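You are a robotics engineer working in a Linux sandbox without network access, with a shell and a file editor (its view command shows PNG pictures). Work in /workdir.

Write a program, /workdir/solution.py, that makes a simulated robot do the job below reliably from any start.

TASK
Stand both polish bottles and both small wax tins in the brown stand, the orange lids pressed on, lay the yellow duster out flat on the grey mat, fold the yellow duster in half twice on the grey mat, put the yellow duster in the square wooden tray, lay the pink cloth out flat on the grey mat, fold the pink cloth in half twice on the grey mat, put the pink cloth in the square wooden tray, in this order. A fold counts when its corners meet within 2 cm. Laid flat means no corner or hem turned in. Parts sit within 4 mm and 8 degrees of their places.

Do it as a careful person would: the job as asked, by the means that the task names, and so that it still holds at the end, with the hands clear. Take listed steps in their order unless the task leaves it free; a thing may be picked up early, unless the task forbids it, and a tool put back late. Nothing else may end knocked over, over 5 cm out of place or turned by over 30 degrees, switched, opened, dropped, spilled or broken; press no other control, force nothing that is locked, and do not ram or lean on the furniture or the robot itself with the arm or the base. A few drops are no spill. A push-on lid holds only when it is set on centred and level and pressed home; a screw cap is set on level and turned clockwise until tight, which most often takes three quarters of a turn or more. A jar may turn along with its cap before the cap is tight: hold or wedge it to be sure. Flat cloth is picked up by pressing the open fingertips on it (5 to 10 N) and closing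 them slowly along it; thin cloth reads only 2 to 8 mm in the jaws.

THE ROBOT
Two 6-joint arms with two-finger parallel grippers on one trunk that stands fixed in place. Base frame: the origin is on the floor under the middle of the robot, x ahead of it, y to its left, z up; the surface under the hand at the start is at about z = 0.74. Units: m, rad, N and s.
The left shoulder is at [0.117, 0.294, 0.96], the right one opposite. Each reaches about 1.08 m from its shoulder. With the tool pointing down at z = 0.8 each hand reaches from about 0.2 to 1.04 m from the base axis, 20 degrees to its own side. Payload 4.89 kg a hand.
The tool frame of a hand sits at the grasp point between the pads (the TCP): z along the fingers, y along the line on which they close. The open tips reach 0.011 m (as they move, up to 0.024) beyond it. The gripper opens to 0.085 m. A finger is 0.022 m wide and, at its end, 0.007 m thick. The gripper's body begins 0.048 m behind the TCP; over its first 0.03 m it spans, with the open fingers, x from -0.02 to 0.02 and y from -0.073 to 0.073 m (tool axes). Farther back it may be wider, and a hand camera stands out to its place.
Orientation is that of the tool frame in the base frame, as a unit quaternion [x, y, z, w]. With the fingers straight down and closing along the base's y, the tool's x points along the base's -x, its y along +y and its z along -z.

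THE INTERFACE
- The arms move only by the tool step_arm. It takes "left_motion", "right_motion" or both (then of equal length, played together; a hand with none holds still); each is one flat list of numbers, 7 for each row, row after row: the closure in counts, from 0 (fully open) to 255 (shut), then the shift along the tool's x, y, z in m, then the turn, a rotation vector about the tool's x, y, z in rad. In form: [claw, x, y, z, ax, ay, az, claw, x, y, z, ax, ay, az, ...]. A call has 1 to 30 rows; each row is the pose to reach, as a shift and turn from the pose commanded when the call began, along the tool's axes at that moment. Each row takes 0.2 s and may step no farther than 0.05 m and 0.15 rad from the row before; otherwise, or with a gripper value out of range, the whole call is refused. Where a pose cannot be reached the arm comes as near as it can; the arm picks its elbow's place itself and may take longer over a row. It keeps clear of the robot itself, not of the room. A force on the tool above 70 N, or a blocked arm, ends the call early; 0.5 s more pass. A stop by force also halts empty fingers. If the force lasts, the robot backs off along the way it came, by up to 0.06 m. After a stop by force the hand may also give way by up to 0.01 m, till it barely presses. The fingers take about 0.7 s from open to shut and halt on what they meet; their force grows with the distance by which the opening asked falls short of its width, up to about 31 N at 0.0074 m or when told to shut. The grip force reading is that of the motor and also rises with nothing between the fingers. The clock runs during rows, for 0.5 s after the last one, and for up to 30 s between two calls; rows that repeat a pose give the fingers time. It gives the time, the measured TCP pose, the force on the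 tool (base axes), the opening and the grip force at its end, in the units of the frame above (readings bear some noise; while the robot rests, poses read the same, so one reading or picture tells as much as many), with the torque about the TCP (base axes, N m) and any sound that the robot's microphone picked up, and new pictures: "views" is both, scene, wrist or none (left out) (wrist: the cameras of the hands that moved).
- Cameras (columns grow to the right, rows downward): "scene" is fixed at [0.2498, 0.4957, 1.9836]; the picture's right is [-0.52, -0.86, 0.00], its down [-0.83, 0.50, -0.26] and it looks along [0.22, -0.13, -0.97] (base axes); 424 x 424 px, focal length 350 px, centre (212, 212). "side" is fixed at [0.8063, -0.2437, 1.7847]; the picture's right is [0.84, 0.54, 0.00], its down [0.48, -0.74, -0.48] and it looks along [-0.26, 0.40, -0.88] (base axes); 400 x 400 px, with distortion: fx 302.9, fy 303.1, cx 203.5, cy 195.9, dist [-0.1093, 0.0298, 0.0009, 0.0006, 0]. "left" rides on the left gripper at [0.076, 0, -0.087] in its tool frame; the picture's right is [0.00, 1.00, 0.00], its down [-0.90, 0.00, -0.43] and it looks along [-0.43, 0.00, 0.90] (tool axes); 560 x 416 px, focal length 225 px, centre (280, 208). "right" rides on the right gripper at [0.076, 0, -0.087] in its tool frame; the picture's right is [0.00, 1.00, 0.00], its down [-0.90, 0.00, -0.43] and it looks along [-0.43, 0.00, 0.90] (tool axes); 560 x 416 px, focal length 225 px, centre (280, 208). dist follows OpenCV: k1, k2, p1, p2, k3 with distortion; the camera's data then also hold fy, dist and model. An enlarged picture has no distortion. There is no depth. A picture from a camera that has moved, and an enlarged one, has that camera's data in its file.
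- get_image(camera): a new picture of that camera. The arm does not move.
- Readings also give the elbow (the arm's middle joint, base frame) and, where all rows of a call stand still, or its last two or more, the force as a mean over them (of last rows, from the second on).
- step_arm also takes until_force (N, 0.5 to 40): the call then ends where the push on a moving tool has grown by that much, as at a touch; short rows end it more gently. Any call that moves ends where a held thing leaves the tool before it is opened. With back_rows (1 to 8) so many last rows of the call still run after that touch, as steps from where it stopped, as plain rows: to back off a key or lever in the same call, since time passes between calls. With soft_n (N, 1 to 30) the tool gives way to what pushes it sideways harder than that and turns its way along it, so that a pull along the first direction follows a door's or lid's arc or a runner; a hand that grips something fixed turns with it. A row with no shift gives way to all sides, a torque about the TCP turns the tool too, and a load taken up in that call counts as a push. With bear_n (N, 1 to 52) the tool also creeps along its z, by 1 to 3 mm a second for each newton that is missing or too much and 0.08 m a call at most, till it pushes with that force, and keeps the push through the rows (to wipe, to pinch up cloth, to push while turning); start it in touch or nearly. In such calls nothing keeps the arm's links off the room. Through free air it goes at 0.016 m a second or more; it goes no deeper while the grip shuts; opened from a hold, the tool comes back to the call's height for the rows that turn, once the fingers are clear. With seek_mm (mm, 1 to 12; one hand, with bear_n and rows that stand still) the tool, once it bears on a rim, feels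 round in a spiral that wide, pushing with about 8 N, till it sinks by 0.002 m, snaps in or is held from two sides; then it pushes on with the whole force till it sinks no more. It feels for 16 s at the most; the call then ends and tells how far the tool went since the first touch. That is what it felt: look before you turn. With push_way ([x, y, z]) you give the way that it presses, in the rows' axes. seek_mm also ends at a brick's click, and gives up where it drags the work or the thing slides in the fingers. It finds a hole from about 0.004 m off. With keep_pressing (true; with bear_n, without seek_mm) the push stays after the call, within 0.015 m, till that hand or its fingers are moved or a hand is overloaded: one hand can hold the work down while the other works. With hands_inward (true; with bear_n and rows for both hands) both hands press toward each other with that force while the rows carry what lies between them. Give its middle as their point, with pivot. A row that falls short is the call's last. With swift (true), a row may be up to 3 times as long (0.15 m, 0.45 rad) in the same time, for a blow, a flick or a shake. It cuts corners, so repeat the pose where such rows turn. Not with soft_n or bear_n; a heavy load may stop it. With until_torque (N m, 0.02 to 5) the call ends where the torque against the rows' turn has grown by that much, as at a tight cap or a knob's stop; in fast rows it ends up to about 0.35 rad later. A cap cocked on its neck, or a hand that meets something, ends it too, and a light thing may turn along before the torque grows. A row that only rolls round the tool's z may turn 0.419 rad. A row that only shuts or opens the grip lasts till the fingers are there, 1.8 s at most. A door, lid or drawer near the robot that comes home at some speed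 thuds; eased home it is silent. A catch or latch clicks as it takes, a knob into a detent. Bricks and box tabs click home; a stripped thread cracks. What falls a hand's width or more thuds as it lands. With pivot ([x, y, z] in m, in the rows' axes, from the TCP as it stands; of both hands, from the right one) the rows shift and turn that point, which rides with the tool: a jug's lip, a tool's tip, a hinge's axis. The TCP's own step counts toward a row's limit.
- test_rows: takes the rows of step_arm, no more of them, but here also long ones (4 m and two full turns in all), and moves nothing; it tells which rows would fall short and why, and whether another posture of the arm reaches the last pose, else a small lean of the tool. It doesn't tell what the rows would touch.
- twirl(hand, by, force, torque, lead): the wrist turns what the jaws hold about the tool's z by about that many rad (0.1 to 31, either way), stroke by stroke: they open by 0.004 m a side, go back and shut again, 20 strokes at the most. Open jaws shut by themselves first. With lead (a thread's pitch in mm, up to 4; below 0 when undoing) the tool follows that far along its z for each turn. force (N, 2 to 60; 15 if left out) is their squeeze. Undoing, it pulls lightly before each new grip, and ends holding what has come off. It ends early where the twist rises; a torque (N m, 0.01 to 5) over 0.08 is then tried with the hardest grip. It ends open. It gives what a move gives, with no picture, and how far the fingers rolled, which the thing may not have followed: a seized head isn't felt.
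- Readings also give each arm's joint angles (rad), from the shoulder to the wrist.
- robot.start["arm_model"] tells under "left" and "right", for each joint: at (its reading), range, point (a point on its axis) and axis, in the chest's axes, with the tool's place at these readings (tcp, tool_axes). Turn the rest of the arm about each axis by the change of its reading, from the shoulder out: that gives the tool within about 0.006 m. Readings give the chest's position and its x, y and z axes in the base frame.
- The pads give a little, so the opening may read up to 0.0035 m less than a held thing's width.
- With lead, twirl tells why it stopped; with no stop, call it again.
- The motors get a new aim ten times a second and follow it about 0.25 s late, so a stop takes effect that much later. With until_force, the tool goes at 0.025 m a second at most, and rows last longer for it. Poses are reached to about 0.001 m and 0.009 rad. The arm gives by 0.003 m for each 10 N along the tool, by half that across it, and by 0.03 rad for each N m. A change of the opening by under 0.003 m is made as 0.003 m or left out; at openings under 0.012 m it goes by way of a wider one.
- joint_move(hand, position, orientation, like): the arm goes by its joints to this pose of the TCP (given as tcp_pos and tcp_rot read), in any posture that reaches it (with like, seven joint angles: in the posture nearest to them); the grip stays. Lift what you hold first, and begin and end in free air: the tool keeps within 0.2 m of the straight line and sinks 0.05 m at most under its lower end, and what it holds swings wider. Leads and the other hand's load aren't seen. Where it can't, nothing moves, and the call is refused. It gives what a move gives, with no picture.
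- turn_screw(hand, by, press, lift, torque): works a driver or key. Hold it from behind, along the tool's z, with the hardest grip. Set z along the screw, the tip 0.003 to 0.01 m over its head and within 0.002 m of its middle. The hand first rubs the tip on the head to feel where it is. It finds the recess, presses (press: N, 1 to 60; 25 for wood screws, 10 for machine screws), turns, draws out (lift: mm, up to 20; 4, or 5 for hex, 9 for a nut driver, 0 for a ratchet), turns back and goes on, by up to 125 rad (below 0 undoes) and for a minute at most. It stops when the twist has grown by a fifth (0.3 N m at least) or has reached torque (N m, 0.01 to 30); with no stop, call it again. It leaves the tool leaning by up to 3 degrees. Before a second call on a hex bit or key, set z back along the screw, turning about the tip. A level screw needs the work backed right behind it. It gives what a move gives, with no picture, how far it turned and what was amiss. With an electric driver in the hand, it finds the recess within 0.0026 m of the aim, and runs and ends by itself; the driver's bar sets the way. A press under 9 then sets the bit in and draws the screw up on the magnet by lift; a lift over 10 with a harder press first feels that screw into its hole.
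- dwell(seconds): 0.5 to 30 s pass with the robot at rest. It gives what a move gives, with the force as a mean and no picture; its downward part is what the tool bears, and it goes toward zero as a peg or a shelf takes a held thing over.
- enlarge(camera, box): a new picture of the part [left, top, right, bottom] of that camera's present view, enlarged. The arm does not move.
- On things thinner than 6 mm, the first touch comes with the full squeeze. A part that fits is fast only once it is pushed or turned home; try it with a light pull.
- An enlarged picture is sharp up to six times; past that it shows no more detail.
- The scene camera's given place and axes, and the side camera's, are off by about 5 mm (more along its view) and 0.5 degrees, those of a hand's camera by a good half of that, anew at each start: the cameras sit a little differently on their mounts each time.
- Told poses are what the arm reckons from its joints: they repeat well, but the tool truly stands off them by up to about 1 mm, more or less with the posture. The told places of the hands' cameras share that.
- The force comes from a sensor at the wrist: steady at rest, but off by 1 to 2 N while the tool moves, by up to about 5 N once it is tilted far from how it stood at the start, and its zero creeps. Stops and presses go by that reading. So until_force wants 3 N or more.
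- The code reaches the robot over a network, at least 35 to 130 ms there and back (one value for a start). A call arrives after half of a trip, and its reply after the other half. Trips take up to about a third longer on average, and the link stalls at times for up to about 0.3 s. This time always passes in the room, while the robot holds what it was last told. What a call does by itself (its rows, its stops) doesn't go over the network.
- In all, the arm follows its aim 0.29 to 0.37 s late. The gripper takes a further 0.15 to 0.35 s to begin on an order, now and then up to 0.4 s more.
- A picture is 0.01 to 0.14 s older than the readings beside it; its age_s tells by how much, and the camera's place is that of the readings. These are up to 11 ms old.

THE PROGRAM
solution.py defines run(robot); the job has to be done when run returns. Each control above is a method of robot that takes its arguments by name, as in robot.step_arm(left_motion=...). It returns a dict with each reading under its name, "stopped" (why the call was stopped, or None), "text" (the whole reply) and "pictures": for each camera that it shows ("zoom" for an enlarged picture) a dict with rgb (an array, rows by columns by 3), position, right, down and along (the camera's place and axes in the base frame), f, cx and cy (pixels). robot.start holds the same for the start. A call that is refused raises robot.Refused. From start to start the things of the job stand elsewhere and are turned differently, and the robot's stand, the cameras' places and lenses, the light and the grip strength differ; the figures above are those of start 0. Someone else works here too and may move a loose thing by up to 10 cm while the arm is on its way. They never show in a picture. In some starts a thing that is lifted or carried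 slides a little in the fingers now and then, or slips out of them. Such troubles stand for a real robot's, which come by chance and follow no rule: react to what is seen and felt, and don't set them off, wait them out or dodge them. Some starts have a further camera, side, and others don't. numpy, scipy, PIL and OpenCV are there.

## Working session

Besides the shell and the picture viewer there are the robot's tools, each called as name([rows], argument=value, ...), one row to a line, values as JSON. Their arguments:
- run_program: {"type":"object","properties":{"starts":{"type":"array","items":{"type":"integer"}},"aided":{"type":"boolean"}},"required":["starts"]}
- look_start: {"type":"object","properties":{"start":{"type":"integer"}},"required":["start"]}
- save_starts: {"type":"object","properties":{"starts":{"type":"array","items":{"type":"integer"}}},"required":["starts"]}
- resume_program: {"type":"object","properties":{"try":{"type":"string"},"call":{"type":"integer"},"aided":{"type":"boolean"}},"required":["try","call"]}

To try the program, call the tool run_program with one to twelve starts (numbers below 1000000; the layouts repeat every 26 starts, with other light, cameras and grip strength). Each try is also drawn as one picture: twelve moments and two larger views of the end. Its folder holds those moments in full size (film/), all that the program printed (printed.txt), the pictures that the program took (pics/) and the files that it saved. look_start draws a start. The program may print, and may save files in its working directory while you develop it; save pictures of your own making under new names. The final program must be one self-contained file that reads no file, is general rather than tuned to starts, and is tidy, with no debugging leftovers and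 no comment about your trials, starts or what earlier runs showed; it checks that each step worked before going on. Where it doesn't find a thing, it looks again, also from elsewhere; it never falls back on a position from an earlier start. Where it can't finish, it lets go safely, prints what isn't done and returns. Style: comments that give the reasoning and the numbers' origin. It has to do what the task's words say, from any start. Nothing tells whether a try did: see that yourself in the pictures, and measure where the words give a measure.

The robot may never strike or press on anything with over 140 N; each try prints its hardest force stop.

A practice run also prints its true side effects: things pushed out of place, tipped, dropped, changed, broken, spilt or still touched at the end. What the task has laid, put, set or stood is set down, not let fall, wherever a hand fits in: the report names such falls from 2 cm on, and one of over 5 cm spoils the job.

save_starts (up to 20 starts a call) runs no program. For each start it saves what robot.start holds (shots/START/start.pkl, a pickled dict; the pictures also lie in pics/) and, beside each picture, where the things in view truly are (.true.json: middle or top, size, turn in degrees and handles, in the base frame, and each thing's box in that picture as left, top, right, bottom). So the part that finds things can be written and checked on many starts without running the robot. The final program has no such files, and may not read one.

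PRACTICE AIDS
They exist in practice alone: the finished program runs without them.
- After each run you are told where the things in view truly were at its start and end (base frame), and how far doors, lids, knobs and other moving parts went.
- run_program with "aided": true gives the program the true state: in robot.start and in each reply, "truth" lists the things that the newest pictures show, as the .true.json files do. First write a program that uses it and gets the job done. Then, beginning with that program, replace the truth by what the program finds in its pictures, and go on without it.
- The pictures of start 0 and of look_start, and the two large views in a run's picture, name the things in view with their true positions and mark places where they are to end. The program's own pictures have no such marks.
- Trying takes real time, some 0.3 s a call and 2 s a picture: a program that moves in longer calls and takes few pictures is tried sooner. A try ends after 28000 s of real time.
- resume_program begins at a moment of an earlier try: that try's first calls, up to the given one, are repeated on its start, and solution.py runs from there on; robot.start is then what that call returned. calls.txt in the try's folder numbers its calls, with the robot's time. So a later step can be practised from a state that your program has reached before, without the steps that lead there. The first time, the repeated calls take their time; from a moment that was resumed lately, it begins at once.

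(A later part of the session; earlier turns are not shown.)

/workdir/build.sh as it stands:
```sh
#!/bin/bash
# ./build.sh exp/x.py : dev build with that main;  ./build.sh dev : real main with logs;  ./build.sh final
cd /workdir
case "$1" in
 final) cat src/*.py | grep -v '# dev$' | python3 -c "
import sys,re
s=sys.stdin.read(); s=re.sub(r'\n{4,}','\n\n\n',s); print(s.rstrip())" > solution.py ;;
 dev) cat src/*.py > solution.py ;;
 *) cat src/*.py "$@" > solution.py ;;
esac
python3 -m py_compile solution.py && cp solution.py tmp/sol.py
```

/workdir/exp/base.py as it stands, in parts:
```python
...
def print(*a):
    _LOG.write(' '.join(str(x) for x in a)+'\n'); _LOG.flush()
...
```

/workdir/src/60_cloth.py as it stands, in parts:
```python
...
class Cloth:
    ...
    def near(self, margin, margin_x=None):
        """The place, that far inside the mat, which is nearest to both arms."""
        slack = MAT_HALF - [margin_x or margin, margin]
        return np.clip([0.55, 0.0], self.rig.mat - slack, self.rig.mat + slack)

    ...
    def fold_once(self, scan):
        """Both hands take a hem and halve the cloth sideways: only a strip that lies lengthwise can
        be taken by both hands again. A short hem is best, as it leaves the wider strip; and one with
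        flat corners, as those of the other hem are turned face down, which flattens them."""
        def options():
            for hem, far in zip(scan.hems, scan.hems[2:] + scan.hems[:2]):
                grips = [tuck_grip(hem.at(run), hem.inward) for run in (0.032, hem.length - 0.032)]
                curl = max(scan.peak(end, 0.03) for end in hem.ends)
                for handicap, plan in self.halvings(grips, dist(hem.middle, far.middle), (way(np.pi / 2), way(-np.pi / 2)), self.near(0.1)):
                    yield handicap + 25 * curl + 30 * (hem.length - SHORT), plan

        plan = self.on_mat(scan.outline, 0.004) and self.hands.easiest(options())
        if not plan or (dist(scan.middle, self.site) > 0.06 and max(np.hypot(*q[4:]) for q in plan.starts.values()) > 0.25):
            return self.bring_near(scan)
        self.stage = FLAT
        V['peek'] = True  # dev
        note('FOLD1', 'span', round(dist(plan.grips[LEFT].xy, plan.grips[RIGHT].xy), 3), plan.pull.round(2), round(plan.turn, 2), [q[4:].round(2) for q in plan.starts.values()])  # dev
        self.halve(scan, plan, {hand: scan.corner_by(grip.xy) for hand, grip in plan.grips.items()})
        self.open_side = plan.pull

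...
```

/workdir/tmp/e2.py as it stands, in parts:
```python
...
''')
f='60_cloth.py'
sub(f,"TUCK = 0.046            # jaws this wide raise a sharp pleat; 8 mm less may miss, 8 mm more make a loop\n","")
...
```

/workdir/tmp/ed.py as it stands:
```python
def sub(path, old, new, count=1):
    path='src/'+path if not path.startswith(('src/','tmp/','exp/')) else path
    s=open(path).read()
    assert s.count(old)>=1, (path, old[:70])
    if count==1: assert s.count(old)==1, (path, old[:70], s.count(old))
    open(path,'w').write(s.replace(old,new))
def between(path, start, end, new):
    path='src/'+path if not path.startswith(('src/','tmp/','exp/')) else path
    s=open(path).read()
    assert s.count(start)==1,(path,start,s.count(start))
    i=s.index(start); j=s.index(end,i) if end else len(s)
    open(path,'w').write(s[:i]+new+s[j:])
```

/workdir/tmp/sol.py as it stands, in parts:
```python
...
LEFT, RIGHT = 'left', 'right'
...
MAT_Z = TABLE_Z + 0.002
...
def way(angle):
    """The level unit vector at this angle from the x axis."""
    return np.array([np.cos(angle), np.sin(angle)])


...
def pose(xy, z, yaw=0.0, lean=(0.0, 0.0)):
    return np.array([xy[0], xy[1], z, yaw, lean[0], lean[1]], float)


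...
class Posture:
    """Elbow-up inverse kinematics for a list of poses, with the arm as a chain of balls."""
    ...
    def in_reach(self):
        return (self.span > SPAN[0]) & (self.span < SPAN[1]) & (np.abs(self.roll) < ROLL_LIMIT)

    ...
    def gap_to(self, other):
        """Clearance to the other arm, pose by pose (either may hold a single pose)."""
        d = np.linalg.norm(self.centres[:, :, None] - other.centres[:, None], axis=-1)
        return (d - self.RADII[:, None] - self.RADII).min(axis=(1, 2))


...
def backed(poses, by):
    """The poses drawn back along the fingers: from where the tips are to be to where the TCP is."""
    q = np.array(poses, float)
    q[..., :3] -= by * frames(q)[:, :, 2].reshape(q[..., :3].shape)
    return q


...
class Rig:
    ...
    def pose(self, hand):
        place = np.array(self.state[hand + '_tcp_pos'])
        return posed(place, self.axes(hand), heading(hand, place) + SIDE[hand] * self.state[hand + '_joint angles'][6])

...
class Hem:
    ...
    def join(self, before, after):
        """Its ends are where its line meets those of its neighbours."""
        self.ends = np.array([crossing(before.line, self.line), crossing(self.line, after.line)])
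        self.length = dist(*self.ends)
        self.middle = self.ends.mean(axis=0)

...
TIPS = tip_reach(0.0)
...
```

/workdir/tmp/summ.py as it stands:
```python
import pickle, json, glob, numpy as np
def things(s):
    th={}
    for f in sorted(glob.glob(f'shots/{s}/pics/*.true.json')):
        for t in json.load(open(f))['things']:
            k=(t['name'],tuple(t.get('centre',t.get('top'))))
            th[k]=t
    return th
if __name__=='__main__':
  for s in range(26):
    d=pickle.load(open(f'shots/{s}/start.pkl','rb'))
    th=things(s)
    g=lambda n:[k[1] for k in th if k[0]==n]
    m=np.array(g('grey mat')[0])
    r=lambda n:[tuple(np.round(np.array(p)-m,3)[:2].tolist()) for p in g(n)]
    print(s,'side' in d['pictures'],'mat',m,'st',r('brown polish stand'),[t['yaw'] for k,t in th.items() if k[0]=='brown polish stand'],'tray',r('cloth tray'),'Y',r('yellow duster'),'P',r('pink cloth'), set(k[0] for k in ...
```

```bash
cd /workdir; cat > tmp/e3.py <<'EOF'
from ed import *
f='60_cloth.py'
sub(f,"(way(np.pi / 2), way(-np.pi / 2)), self.near(0.1)):","[way(np.pi / 2)], self.near(0.1)):")
sub(f,'''        """Both hands take a hem and halve the cloth sideways: only a strip that lies lengthwise can
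        be taken by both hands again. A short hem is best,''','''        """Both hands take a hem and halve the cloth with the fold on the right: only a strip that lies
        so can be taken by both hands again. A short hem is best,''')
EOF
PYTHONPATH=tmp python3 tmp/e3.py; ./build.sh dev; export PYTHONPATH=$PYTHONPATH:tmp; python3 tmp/t22.py $(seq 0 25) | cut -c1-330
```

```text
== 0 [0.605 0.405]
   FOLD1span0.249[0.1.]-1.62[([0.02,0.]),([0.02,0.])] | [-0.05-0.09] | travel0.0142 | SLID | TROUBLEnosecondfoldiswithinreach 1.5s
   FOLD1span0.227[0.1.]1.52[([-0.02,-0.]),([-0.03,0.11])] | [-0.05-0.08] | SLID | TROUBLEnosecondfoldiswithinreach 1.7s
== 1 [0.755 0.205]
   FOLD1span0.249[0.1.]-1.62[([0.02,0.]),([0.02,0.])] | [-0.18-0.09] | FOLD2span0.096[-1.0.]0.0[([0.04,-0.]),([0.04,0.55])] | True[-0.13-0.15] | SHIFT['left'][0.353-0.001]-1.64[[[0.0,0.0],[0.0,-0.0],[0.31,-0.08]]] | TROUBLEthewaytothetrayisoutofreach 1.2s
   FOLD1span0.227[0.1.]-1.62[([0.02,0.]),([0.02,0.])] | [-0.18-0.08] | FOLD2span0.098[-1.0.]0.0[([0.04,-0.]),([0.04,0.55])] | travel0.0112 | True[-0.13-0.15] | SHIFT['left'][0.315-0.001]-1.5[[[0.0,0.0],[0.0,0.0],[0.15,-0.04]]] | STOW['right']0.0[([0.07,0.32,0.1])][[[0.33,0.02]]] 1.0s
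== 2 [0.555 0.505]
   FOLD1span0.249[0.1.]-1.62[([0.02,0.]),([0.02,0.])] | [-0.01-0.09] | FOLD2span0.08[-1.0.]0.0[([0.04,-0.33]),([0.04,0.33])] | True[-0.-0.15] | SHIFT['left'][0.222-0.001]-1.64[[[0.0,0.0],[0.0,-0.0],[0.0,0.0]]] | STOW['left']0.0[([-0.07,0.01,0.08])][[[0.0,0.0]]] 0.8s
   NUDGE[0.0.] | PAIR0.93True0.28[1.0.]plain0.39 | TROUBLEnofold1 1.1s
== 3 [0.605 0.355]
   FOLD1span0.249[0.1.]1.52[([-0.02,-0.]),([-0.02,-0.])] | [-0.05-0.09] | SLID | TROUBLEnosecondfoldiswithinreach 1.6s
   FOLD1span0.247[0.1.]-0.05[([0.,-0.02]),([0.22,-0.01])] | [-0.05-0.09] | SLID | TROUBLEnosecondfoldiswithinreach 1.5s
== 4 [0.855 0.005]
   FOLD1span0.227[0.1.]-0.05[([-0.09,-0.02]),([0.2,-0.01])] | [-0.18-0.01] | FOLD2span0.1[-1.0.]0.0[([0.04,-0.]),([0.04,0.55])] | True[-0.13-0.] | SHIFT['right'][0.353-0.146]-1.64[[[0.0,0.0],[0.0,0.0],[0.69,0.1]]] | TROUBLEthewaytothetrayisoutofreach 1.1s
   FOLD1span0.227[0.1.]-1.62[([0.02,0.]),([0.02,0.])] | [-0.18-0.01] | FOLD2span0.098[-1.0.]0.0[([0.04,-0.]),([0.04,0.55])] | True[-0.13-0.] | SHIFT['right'][0.315-0.146]-1.5[[[0.0,0.0],[0.0,0.0],[0.46,0.06]]] | STOW['right']0.0[([0.07,0.43,0.11])][[[0.44,0.03]]] 1.0s
== 5 [0.655 0.405]
   FOLD1span0.249[0.1.]-1.62[([0.02,0.]),([0.02,0.])] | [-0.1-0.09] | SLID | FOLD2span0.096[-1.0.]0.0[([0.04,0.]),([0.04,0.55])] | True[-0.1-0.15] | SHIFT['left'][0.322-0.001]-1.64[[[0.0,0.0],[0.0,-0.0],[0.0,0.0]]] | STOW['left']0.0[([-0.07,0.01,0.08])][[[0.13,-0.06]]] 1.6s
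   FOLD1span0.227[0.1.]1.52[([-0.02,-0.]),([-0.03,0.22])] | [-0.1-0.08] | FOLD2span0.098[-1.0.]0.0[([0.04,-0.]),([0.04,0.55])] | True[-0.1-0.15] | SHIFT['left'][0.28-0.001]-1.5[[[0.0,0.0],[0.0,0.0],[0.0,0.0]]] | STOW['left']0.0[([0.07,-0.01,0.08])][[[0.16,-0.07]]] 1.1s
== 6 [0.705 0.405]
   FOLD1span0.249[0.1.]-1.62[([0.02,0.]),([0.02,0.])] | [-0.15-0.09] | travel0.0142 | SLID | FOLD2span0.096[-1.0.]0.0[([0.04,-0.]),([0.04,0.55])] | True[-0.13-0.15] | SHIFT['left'][0.353-0.001]-1.64[[[0.0,0.0],[0.0,-0.0],[0.0,0.0]]] | STOW['left']0.0[([-0.07,0.01,0.08])][[[0.29,-0.13]]] 1.7s
   NUDGE[0.0.] | PAIR1.35True0.26[1.0.]plain0.34 | TROUBLEnofold1 0.8s
== 7 [0.655 0.005]
   FOLD1span0.227[0.1.]-0.05[([0.,-0.02]),([0.,-0.02])] | [-0.1-0.01] | FOLD2span0.098[-1.0.]0.0[([0.04,-0.]),([0.04,0.55])] | True[-0.1-0.] | SHIFT['right'][0.317-0.146]-1.64[[[0.0,0.0],[0.0,0.0],[0.0,0.0]]] | STOW['right']0.0[([-0.07,0.01,0.08])][[[0.0,0.0]]] 0.9s
   FOLD1span0.227[0.1.]-1.62[([0.02,0.]),([0.02,0.])] | [-0.1-0.01] | FOLD2span0.098[-1.0.]0.0[([0.04,-0.]),([0.04,0.55])] | True[-0.1-0.] | SHIFT['right'][0.28-0.146]-1.5[[[0.0,0.0],[0.0,0.0],[0.0,0.0]]] | STOW['right']0.0[([0.07,-0.01,0.08])][[[0.0,0.0]]] 0.9s
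== 8 [0.655 0.455]
   FOLD1span0.249[0.1.]-1.62[([0.02,0.]),([0.02,0.])] | [-0.1-0.09] | FOLD2span0.096[-1.0.]0.0[([0.04,-0.44]),([0.04,0.33])] | True[-0.1-0.15] | SHIFT['left'][0.322-0.001]-1.64[[[0.0,0.0],[0.0,-0.0],[0.0,0.0]]] | STOW['left']0.0[([-0.07,0.01,0.08])][[[0.04,-0.01]]] 1.0s
   NUDGE[0.0.] | PAIR0.95True0.26[1.0.]plain0.34 | TROUBLEnofold1 1.0s
== 9 [0.655 0.405]
   FOLD1span0.249[0.1.]-1.62[([0.02,0.]),([0.02,0.])] | [-0.1-0.09] | travel0.0142 | SLID | FOLD2span0.096[-1.0.]0.0[([0.04,0.]),([0.04,0.55])] | True[-0.1-0.15] | SHIFT['left'][0.322-0.001]-1.64[[[0.0,0.0],[0.0,-0.0],[0.0,0.0]]] | STOW['left']0.0[([-0.07,0.01,0.08])][[[0.13,-0.06]]] 1.6s
   FOLD1span0.227[0.1.]1.52[([-0.02,-0.]),([-0.03,0.22])] | [-0.1-0.08] | FOLD2span0.098[-1.0.]0.0[([0.04,-0.]),([0.04,0.55])] | True[-0.1-0.15] | SHIFT['left'][0.28-0.001]-1.5[[[0.0,0.0],[0.0,0.0],[0.0,0.0]]] | STOW['left']0.0[([0.07,-0.01,0.08])][[[0.16,-0.07]]] 1.3s
== 10 [0.555 0.455]
   FOLD1span0.249[0.1.]-1.62[([0.02,0.]),([0.02,0.])] | [-0.01-0.09] | FOLD2span0.096[-1.0.]0.0[([0.04,-0.44]),([0.04,0.33])] | True[-0.-0.15] | SHIFT['left'][0.222-0.001]-1.64[[[0.0,0.0],[0.0,-0.0],[0.0,0.0]]] | STOW['left']0.0[([-0.07,0.01,0.08])][[[0.0,0.0]]] 1.0s
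   FOLD1span0.227[0.1.]-1.62[([0.03,-0.11]),([0.02,0.])] | [-0.01-0.08] | FOLD2span0.098[-1.0.]0.0[([0.04,-0.22]),([0.04,0.33])] | True[0.-0.15] | SHIFT['left'][0.18-0.001]-1.5[[[0.0,0.0],[0.0,0.0],[0.0,0.0]]] | STOW['left']0.0[([0.07,-0.01,0.08])][[[0.0,0.0]]] 0.9s
== 11 [0.555 0.405]
   FOLD1span0.249[0.1.]-1.62[([0.02,0.]),([0.02,0.])] | [-0.01-0.09] | travel0.0142 | SLID | TROUBLEnosecondfoldiswithinreach 1.5s
   FOLD1span0.227[0.1.]1.52[([-0.02,-0.]),([-0.03,0.11])] | [-0.01-0.08] | SLID | TROUBLEnosecondfoldiswithinreach 1.8s
== 12 [0.555 0.405]
   FOLD1span0.249[0.1.]-1.62[([0.02,0.]),([0.02,0.])] | [-0.01-0.09] | travel0.0142 | SLID | TROUBLEnosecondfoldiswithinreach 1.5s
   FOLD1span0.227[0.1.]1.52[([-0.02,-0.]),([-0.03,0.11])] | [-0.01-0.08] | SLID | TROUBLEnosecondfoldiswithinreach 1.7s
== 13 [0.855 0.005]
   FOLD1span0.227[0.1.]-0.05[([-0.09,-0.02]),([0.2,-0.01])] | [-0.18-0.01] | FOLD2span0.1[-1.0.]0.0[([0.04,-0.]),([0.04,0.55])] | True[-0.13-0.] | SHIFT['right'][0.353-0.146]-1.64[[[0.0,0.0],[0.0,0.0],[0.69,0.1]]] | TROUBLEthewaytothetrayisoutofreach 1.2s
   FOLD1span0.227[0.1.]-1.62[([0.02,0.]),([0.02,0.])] | [-0.18-0.01] | FOLD2span0.098[-1.0.]0.0[([0.04,-0.]),([0.04,0.55])] | True[-0.13-0.] | SHIFT['right'][0.315-0.146]-1.5[[[0.0,0.0],[0.0,0.0],[0.46,0.06]]] | STOW['right']0.0[([0.07,0.43,0.11])][[[0.44,0.03]]] 1.2s
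== 14 [0.605 0.355]
   FOLD1span0.249[0.1.]1.52[([-0.02,-0.]),([-0.02,-0.])] | [-0.05-0.09] | SLID | TROUBLEnosecondfoldiswithinreach 1.6s
   FOLD1span0.247[0.1.]-0.05[([0.,-0.02]),([0.22,-0.01])] | [-0.05-0.09] | SLID | TROUBLEnosecondfoldiswithinreach 1.5s
== 15 [0.855 0.005]
   FOLD1span0.227[0.1.]-0.05[([-0.09,-0.02]),([0.2,-0.01])] | [-0.18-0.01] | FOLD2span0.1[-1.0.]0.0[([0.04,-0.]),([0.04,0.55])] | True[-0.13-0.] | SHIFT['right'][0.353-0.146]-1.64[[[0.0,0.0],[0.0,0.0],[0.69,0.1]]] | TROUBLEthewaytothetrayisoutofreach 1.3s
   FOLD1span0.227[0.1.]-1.62[([0.02,0.]),([0.02,0.])] | [-0.18-0.01] | FOLD2span0.098[-1.0.]0.0[([0.04,-0.]),([0.04,0.55])] | True[-0.13-0.] | SHIFT['right'][0.315-0.146]-1.5[[[0.0,0.0],[0.0,0.0],[0.46,0.06]]] | STOW['right']0.0[([0.07,0.43,0.11])][[[0.44,0.03]]] 1.1s
== 16 [0.555 0.455]
   FOLD1span0.249[0.1.]-1.62[([0.02,0.]),([0.02,0.])] | [-0.01-0.09] | FOLD2span0.096[-1.0.]0.0[([0.04,-0.44]),([0.04,0.33])] | True[-0.-0.15] | SHIFT['left'][0.222-0.001]-1.64[[[0.0,0.0],[0.0,0.0],[0.0,0.0]]] | STOW['left']0.0[([-0.07,0.01,0.08])][[[0.0,0.0]]] 0.9s
   FOLD1span0.227[0.1.]-1.62[([0.03,-0.11]),([0.02,0.])] | [-0.01-0.08] | FOLD2span0.098[-1.0.]0.0[([0.04,-0.22]),([0.04,0.33])] | True[0.-0.15] | SHIFT['left'][0.18-0.001]-1.5[[[0.0,0.0],[0.0,0.0],[0.0,0.0]]] | STOW['left']0.0[([0.07,-0.01,0.08])][[[0.0,0.0]]] 1.0s
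== 17 [0.555 0.405]
   FOLD1span0.249[0.1.]-1.62[([0.02,0.]),([0.02,0.])] | [-0.01-0.09] | SLID | TROUBLEnosecondfoldiswithinreach 1.4s
   FOLD1span0.227[0.1.]1.52[([-0.02,-0.]),([-0.03,0.11])] | [-0.01-0.08] | SLID | TROUBLEnosecondfoldiswithinreach 1.5s
== 18 [0.705 0.355]
   FOLD1span0.249[0.1.]-1.62[([0.02,0.]),([0.02,0.])] | [-0.15-0.09] | FOLD2span0.096[-1.0.]0.0[([0.04,0.]),([0.04,0.55])] | travel0.0312 | True[-0.13-0.15] | SHIFT['left'][0.353-0.001]-1.64[[[0.0,0.0],[0.0,-0.0],[0.0,0.0]]] | STOW['left']0.0[([-0.07,0.12,0.07])][[[0.41,-0.16]]] 1.0s
   FOLD1span0.227[0.1.]1.52[([-0.02,-0.]),([-0.04,0.33])] | [-0.15-0.08] | FOLD2span0.098[-1.0.]0.0[([0.04,0.]),([0.04,0.55])] | True[-0.13-0.15] | SHIFT['left'][0.315-0.001]-1.5[[[0.0,0.0],[0.0,0.0],[0.0,0.0]]] | STOW['left']0.0[([0.07,-0.01,0.08])][[[0.43,-0.21]]] 1.1s
== 19 [0.505 0.355]
   FOLD1span0.249[0.1.]1.52[([-0.02,-0.]),([-0.02,-0.])] | [0.05-0.09] | SLID | TROUBLEnosecondfoldiswithinreach 1.4s
   FOLD1span0.247[0.1.]-0.05[([0.,-0.02]),([0.22,-0.01])] | [0.05-0.09] | SLID | TROUBLEnosecondfoldiswithinreach 1.4s
== 20 [0.605 0.455]
   FOLD1span0.249[0.1.]-1.62[([0.02,0.]),([0.02,0.])] | [-0.05-0.09] | FOLD2span0.096[-1.0.]0.0[([0.04,-0.44]),([0.04,0.33])] | True[-0.05-0.15] | SHIFT['left'][0.272-0.001]-1.64[[[0.0,0.0],[0.0,0.0],[0.0,0.0]]] | STOW['left']0.0[([-0.07,0.01,0.08])][[[0.0,0.0]]] 0.9s
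   FOLD1span0.227[0.1.]-1.62[([0.03,-0.11]),([0.02,0.])] | [-0.05-0.08] | FOLD2span0.098[-1.0.]0.0[([0.04,-0.22]),([0.04,0.33])] | True[-0.05-0.15] | SHIFT['left'][0.23-0.001]-1.5[[[0.0,0.0],[0.0,0.0],[0.0,0.0]]] | STOW['left']0.0[([0.07,-0.01,0.08])][[[0.0,0.0]]] 0.9s
== 21 [0.555 0.405]
   FOLD1span0.249[0.1.]-1.62[([0.02,0.]),([0.02,0.])] | [-0.01-0.09] | SLID | TROUBLEnosecondfoldiswithinreach 1.4s
   FOLD1span0.227[0.1.]1.52[([-0.02,-0.]),([-0.03,0.11])] | [-0.01-0.08] | SLID | TROUBLEnosecondfoldiswithinreach 1.5s
== 22 [0.655 0.455]
   FOLD1span0.249[0.1.]-1.62[([0.02,0.]),([0.02,0.])] | [-0.1-0.09] | FOLD2span0.096[-1.0.]0.0[([0.04,-0.44]),([0.04,0.33])] | True[-0.1-0.15] | SHIFT['left'][0.322-0.001]-1.64[[[0.0,0.0],[0.0,-0.0],[0.0,0.0]]] | STOW['left']0.0[([-0.07,0.01,0.08])][[[0.04,-0.01]]] 0.9s
   NUDGE[0.0.] | PAIR1.16True0.28[1.0.]plain0.34 | TROUBLEnofold1 1.0s
== 23 [0.705 0.055]
   FOLD1span0.227[0.1.]-0.05[([0.,-0.02]),([0.,-0.02])] | [-0.15-0.06] | FOLD2span0.098[-1.0.]0.0[([0.04,0.]),([0.04,0.55])] | True[-0.13-0.06] | SHIFT['right'][0.353-0.096]-1.64[[[0.0,0.0],[0.0,0.0],[0.06,0.01]]] | STOW['right']0.0[([-0.07,0.01,0.08])][[[0.0,0.0]]] 1.0s
   FOLD1span0.227[0.1.]-1.62[([0.02,0.]),([0.02,0.])] | [-0.15-0.06] | FOLD2span0.1[-1.0.]0.0[([0.04,0.]),([0.04,0.55])] | True[-0.13-0.06] | SHIFT['right'][0.315-0.096]-1.5[[[0.0,0.0],[0.0,0.0],[0.0,0.0]]] | STOW['right']0.0[([0.07,-0.01,0.08])][[[0.0,0.0]]] 1.0s
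== 24 [0.555 0.455]
   FOLD1span0.249[0.1.]-1.62[([0.02,0.]),([0.02,0.])] | [-0.01-0.09] | FOLD2span0.096[-1.0.]0.0[([0.04,-0.44]),([0.04,0.33])] | True[-0.-0.15] | SHIFT['left'][0.222-0.001]-1.64[[[0.0,0.0],[0.0,-0.0],[0.0,0.0]]] | STOW['left']0.0[([-0.07,0.01,0.08])][[[0.0,0.0]]] 1.0s
   FOLD1span0.227[0.1.]-1.62[([0.03,-0.11]),([0.02,0.])] | [-0.01-0.08] | FOLD2span0.098[-1.0.]0.0[([0.04,-0.22]),([0.04,0.33])] | True[0.-0.15] | SHIFT['left'][0.18-0.001]-1.5[[[0.0,0.0],[0.0,0.0],[0.0,0.0]]] | STOW['left']0.0[([0.07,-0.01,0.08])][[[0.0,0.0]]] 1.0s
== 25 [0.555 0.505]
   FOLD1span0.249[0.1.]-1.62[([0.02,0.]),([0.02,0.])] | [-0.01-0.09] | FOLD2span0.08[-1.0.]0.0[([0.04,-0.33]),([0.04,0.33])] | True[-0.-0.15] | SHIFT['left'][0.222-0.001]-1.64[[[0.0,0.0],[0.0,-0.0],[0.0,0.0]]] | STOW['left']0.0[([-0.07,0.01,0.08])][[[0.0,0.0]]] 0.8s
   NUDGE[0.0.] | PAIR1.31True0.28[1.0.]plain0.39 | TROUBLEnofold1 0.9s
```

```bash
cd /workdir; export PYTHONPATH=$PYTHONPATH:tmp; cat > tmp/t60.py <<'EOF'
from fake import *
import itertools
def gapat(x,y,sp,lo,lc):
    best=-1
    for ya,yb in itertools.product((np.pi/2,-np.pi/2),repeat=2):
        a=backed(pose((x,y),MAT_Z,ya,(0,-lo)),TIPS); b=backed(pose((x,y-sp),MAT_Z,yb,(0,lc)),TIPS)
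        A,B=Posture(LEFT,a),Posture(RIGHT,b)
        if A.in_reach() and B.in_reach(): best=max(best,A.gap_to(B)[0])
    return best
for x,y in ((0.45,0.3),(0.5,0.42),(0.6,0.1)):
  print(x,y)
  for sp in (0.09,0.098,0.106,0.114):
    print(sp,[(lo,lc,round(gapat(x,y,sp,lo,lc)*1000)) for lo,lc in ((0,.44),(0,.55),(.11,.44),(.11,.55),(.22,.33),(.22,.44),(.22,.55))])
print('reach map: left upright / right lean .5')
for y in (0.2,0.25,0.3,0.35,0.4,0.45,0.5):
    print(y,' '.join('%5d'%round(gapat(x,y,0.1,0.11,0.5)*1000) for x in np.arange(0.3,0.85,0.05)))
EOF
python3 tmp/t60.py
```

```text
0.45 0.3
0.09 [(0, 0.44, -13), (0, 0.55, 2), (0.11, 0.44, 1), (0.11, 0.55, 16), (0.22, 0.33, 1), (0.22, 0.44, 16), (0.22, 0.55, 32)]
0.098 [(0, 0.44, -6), (0, 0.55, 10), (0.11, 0.44, 9), (0.11, 0.55, 24), (0.22, 0.33, 9), (0.22, 0.44, 24), (0.22, 0.55, 40)]
0.106 [(0, 0.44, 2), (0, 0.55, 18), (0.11, 0.44, 17), (0.11, 0.55, 32), (0.22, 0.33, 17), (0.22, 0.44, 32), (0.22, 0.55, 48)]
0.114 [(0, 0.44, 10), (0, 0.55, 26), (0.11, 0.44, 25), (0.11, 0.55, 40), (0.22, 0.33, 25), (0.22, 0.44, 40), (0.22, 0.55, 56)]
0.5 0.42
0.09 [(0, 0.44, -13), (0, 0.55, 2), (0.11, 0.44, 1), (0.11, 0.55, 16), (0.22, 0.33, 1), (0.22, 0.44, 16), (0.22, 0.55, 32)]
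0.098 [(0, 0.44, -6), (0, 0.55, 10), (0.11, 0.44, 9), (0.11, 0.55, 24), (0.22, 0.33, 9), (0.22, 0.44, 24), (0.22, 0.55, 40)]
0.106 [(0, 0.44, 2), (0, 0.55, 18), (0.11, 0.44, 17), (0.11, 0.55, 32), (0.22, 0.33, 17), (0.22, 0.44, 32), (0.22, 0.55, 48)]
0.114 [(0, 0.44, 10), (0, 0.55, 26), (0.11, 0.44, 25), (0.11, 0.55, 40), (0.22, 0.33, 25), (0.22, 0.44, 40), (0.22, 0.55, 56)]
0.6 0.1
0.09 [(0, 0.44, -13), (0, 0.55, 2), (0.11, 0.44, 1), (0.11, 0.55, 16), (0.22, 0.33, 1), (0.22, 0.44, 16), (0.22, 0.55, 32)]
0.098 [(0, 0.44, -6), (0, 0.55, 10), (0.11, 0.44, 9), (0.11, 0.55, 24), (0.22, 0.33, 9), (0.22, 0.44, 24), (0.22, 0.55, 40)]
0.106 [(0, 0.44, 2), (0, 0.55, 18), (0.11, 0.44, 17), (0.11, 0.55, 32), (0.22, 0.33, 17), (0.22, 0.44, 32), (0.22, 0.55, 48)]
0.114 [(0, 0.44, 10), (0, 0.55, 26), (0.11, 0.44, 25), (0.11, 0.55, 40), (0.22, 0.33, 25), (0.22, 0.44, 40), (0.22, 0.55, 56)]
reach map: left upright / right lean .5
0.2 -1000 -1000    19    19    19    19    19    19    19    19    19
0.25 -1000 -1000    19    19    19    19    19    19    19    19    19
0.3 -1000 -1000    19    19    19    19    19    19    19    19    19
0.35 -1000 -1000 -1000    19    19    19    19    19    19    19 -1000
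0.4 -1000 -1000 -1000    19    19    19    19    19    19 -1000 -1000
0.45 -1000 -1000 -1000    19    19    19    19    19    19 -1000 -1000
0.5 -1000 -1000    19    19    19    19    19 -1000 -1000 -1000 -1000
```

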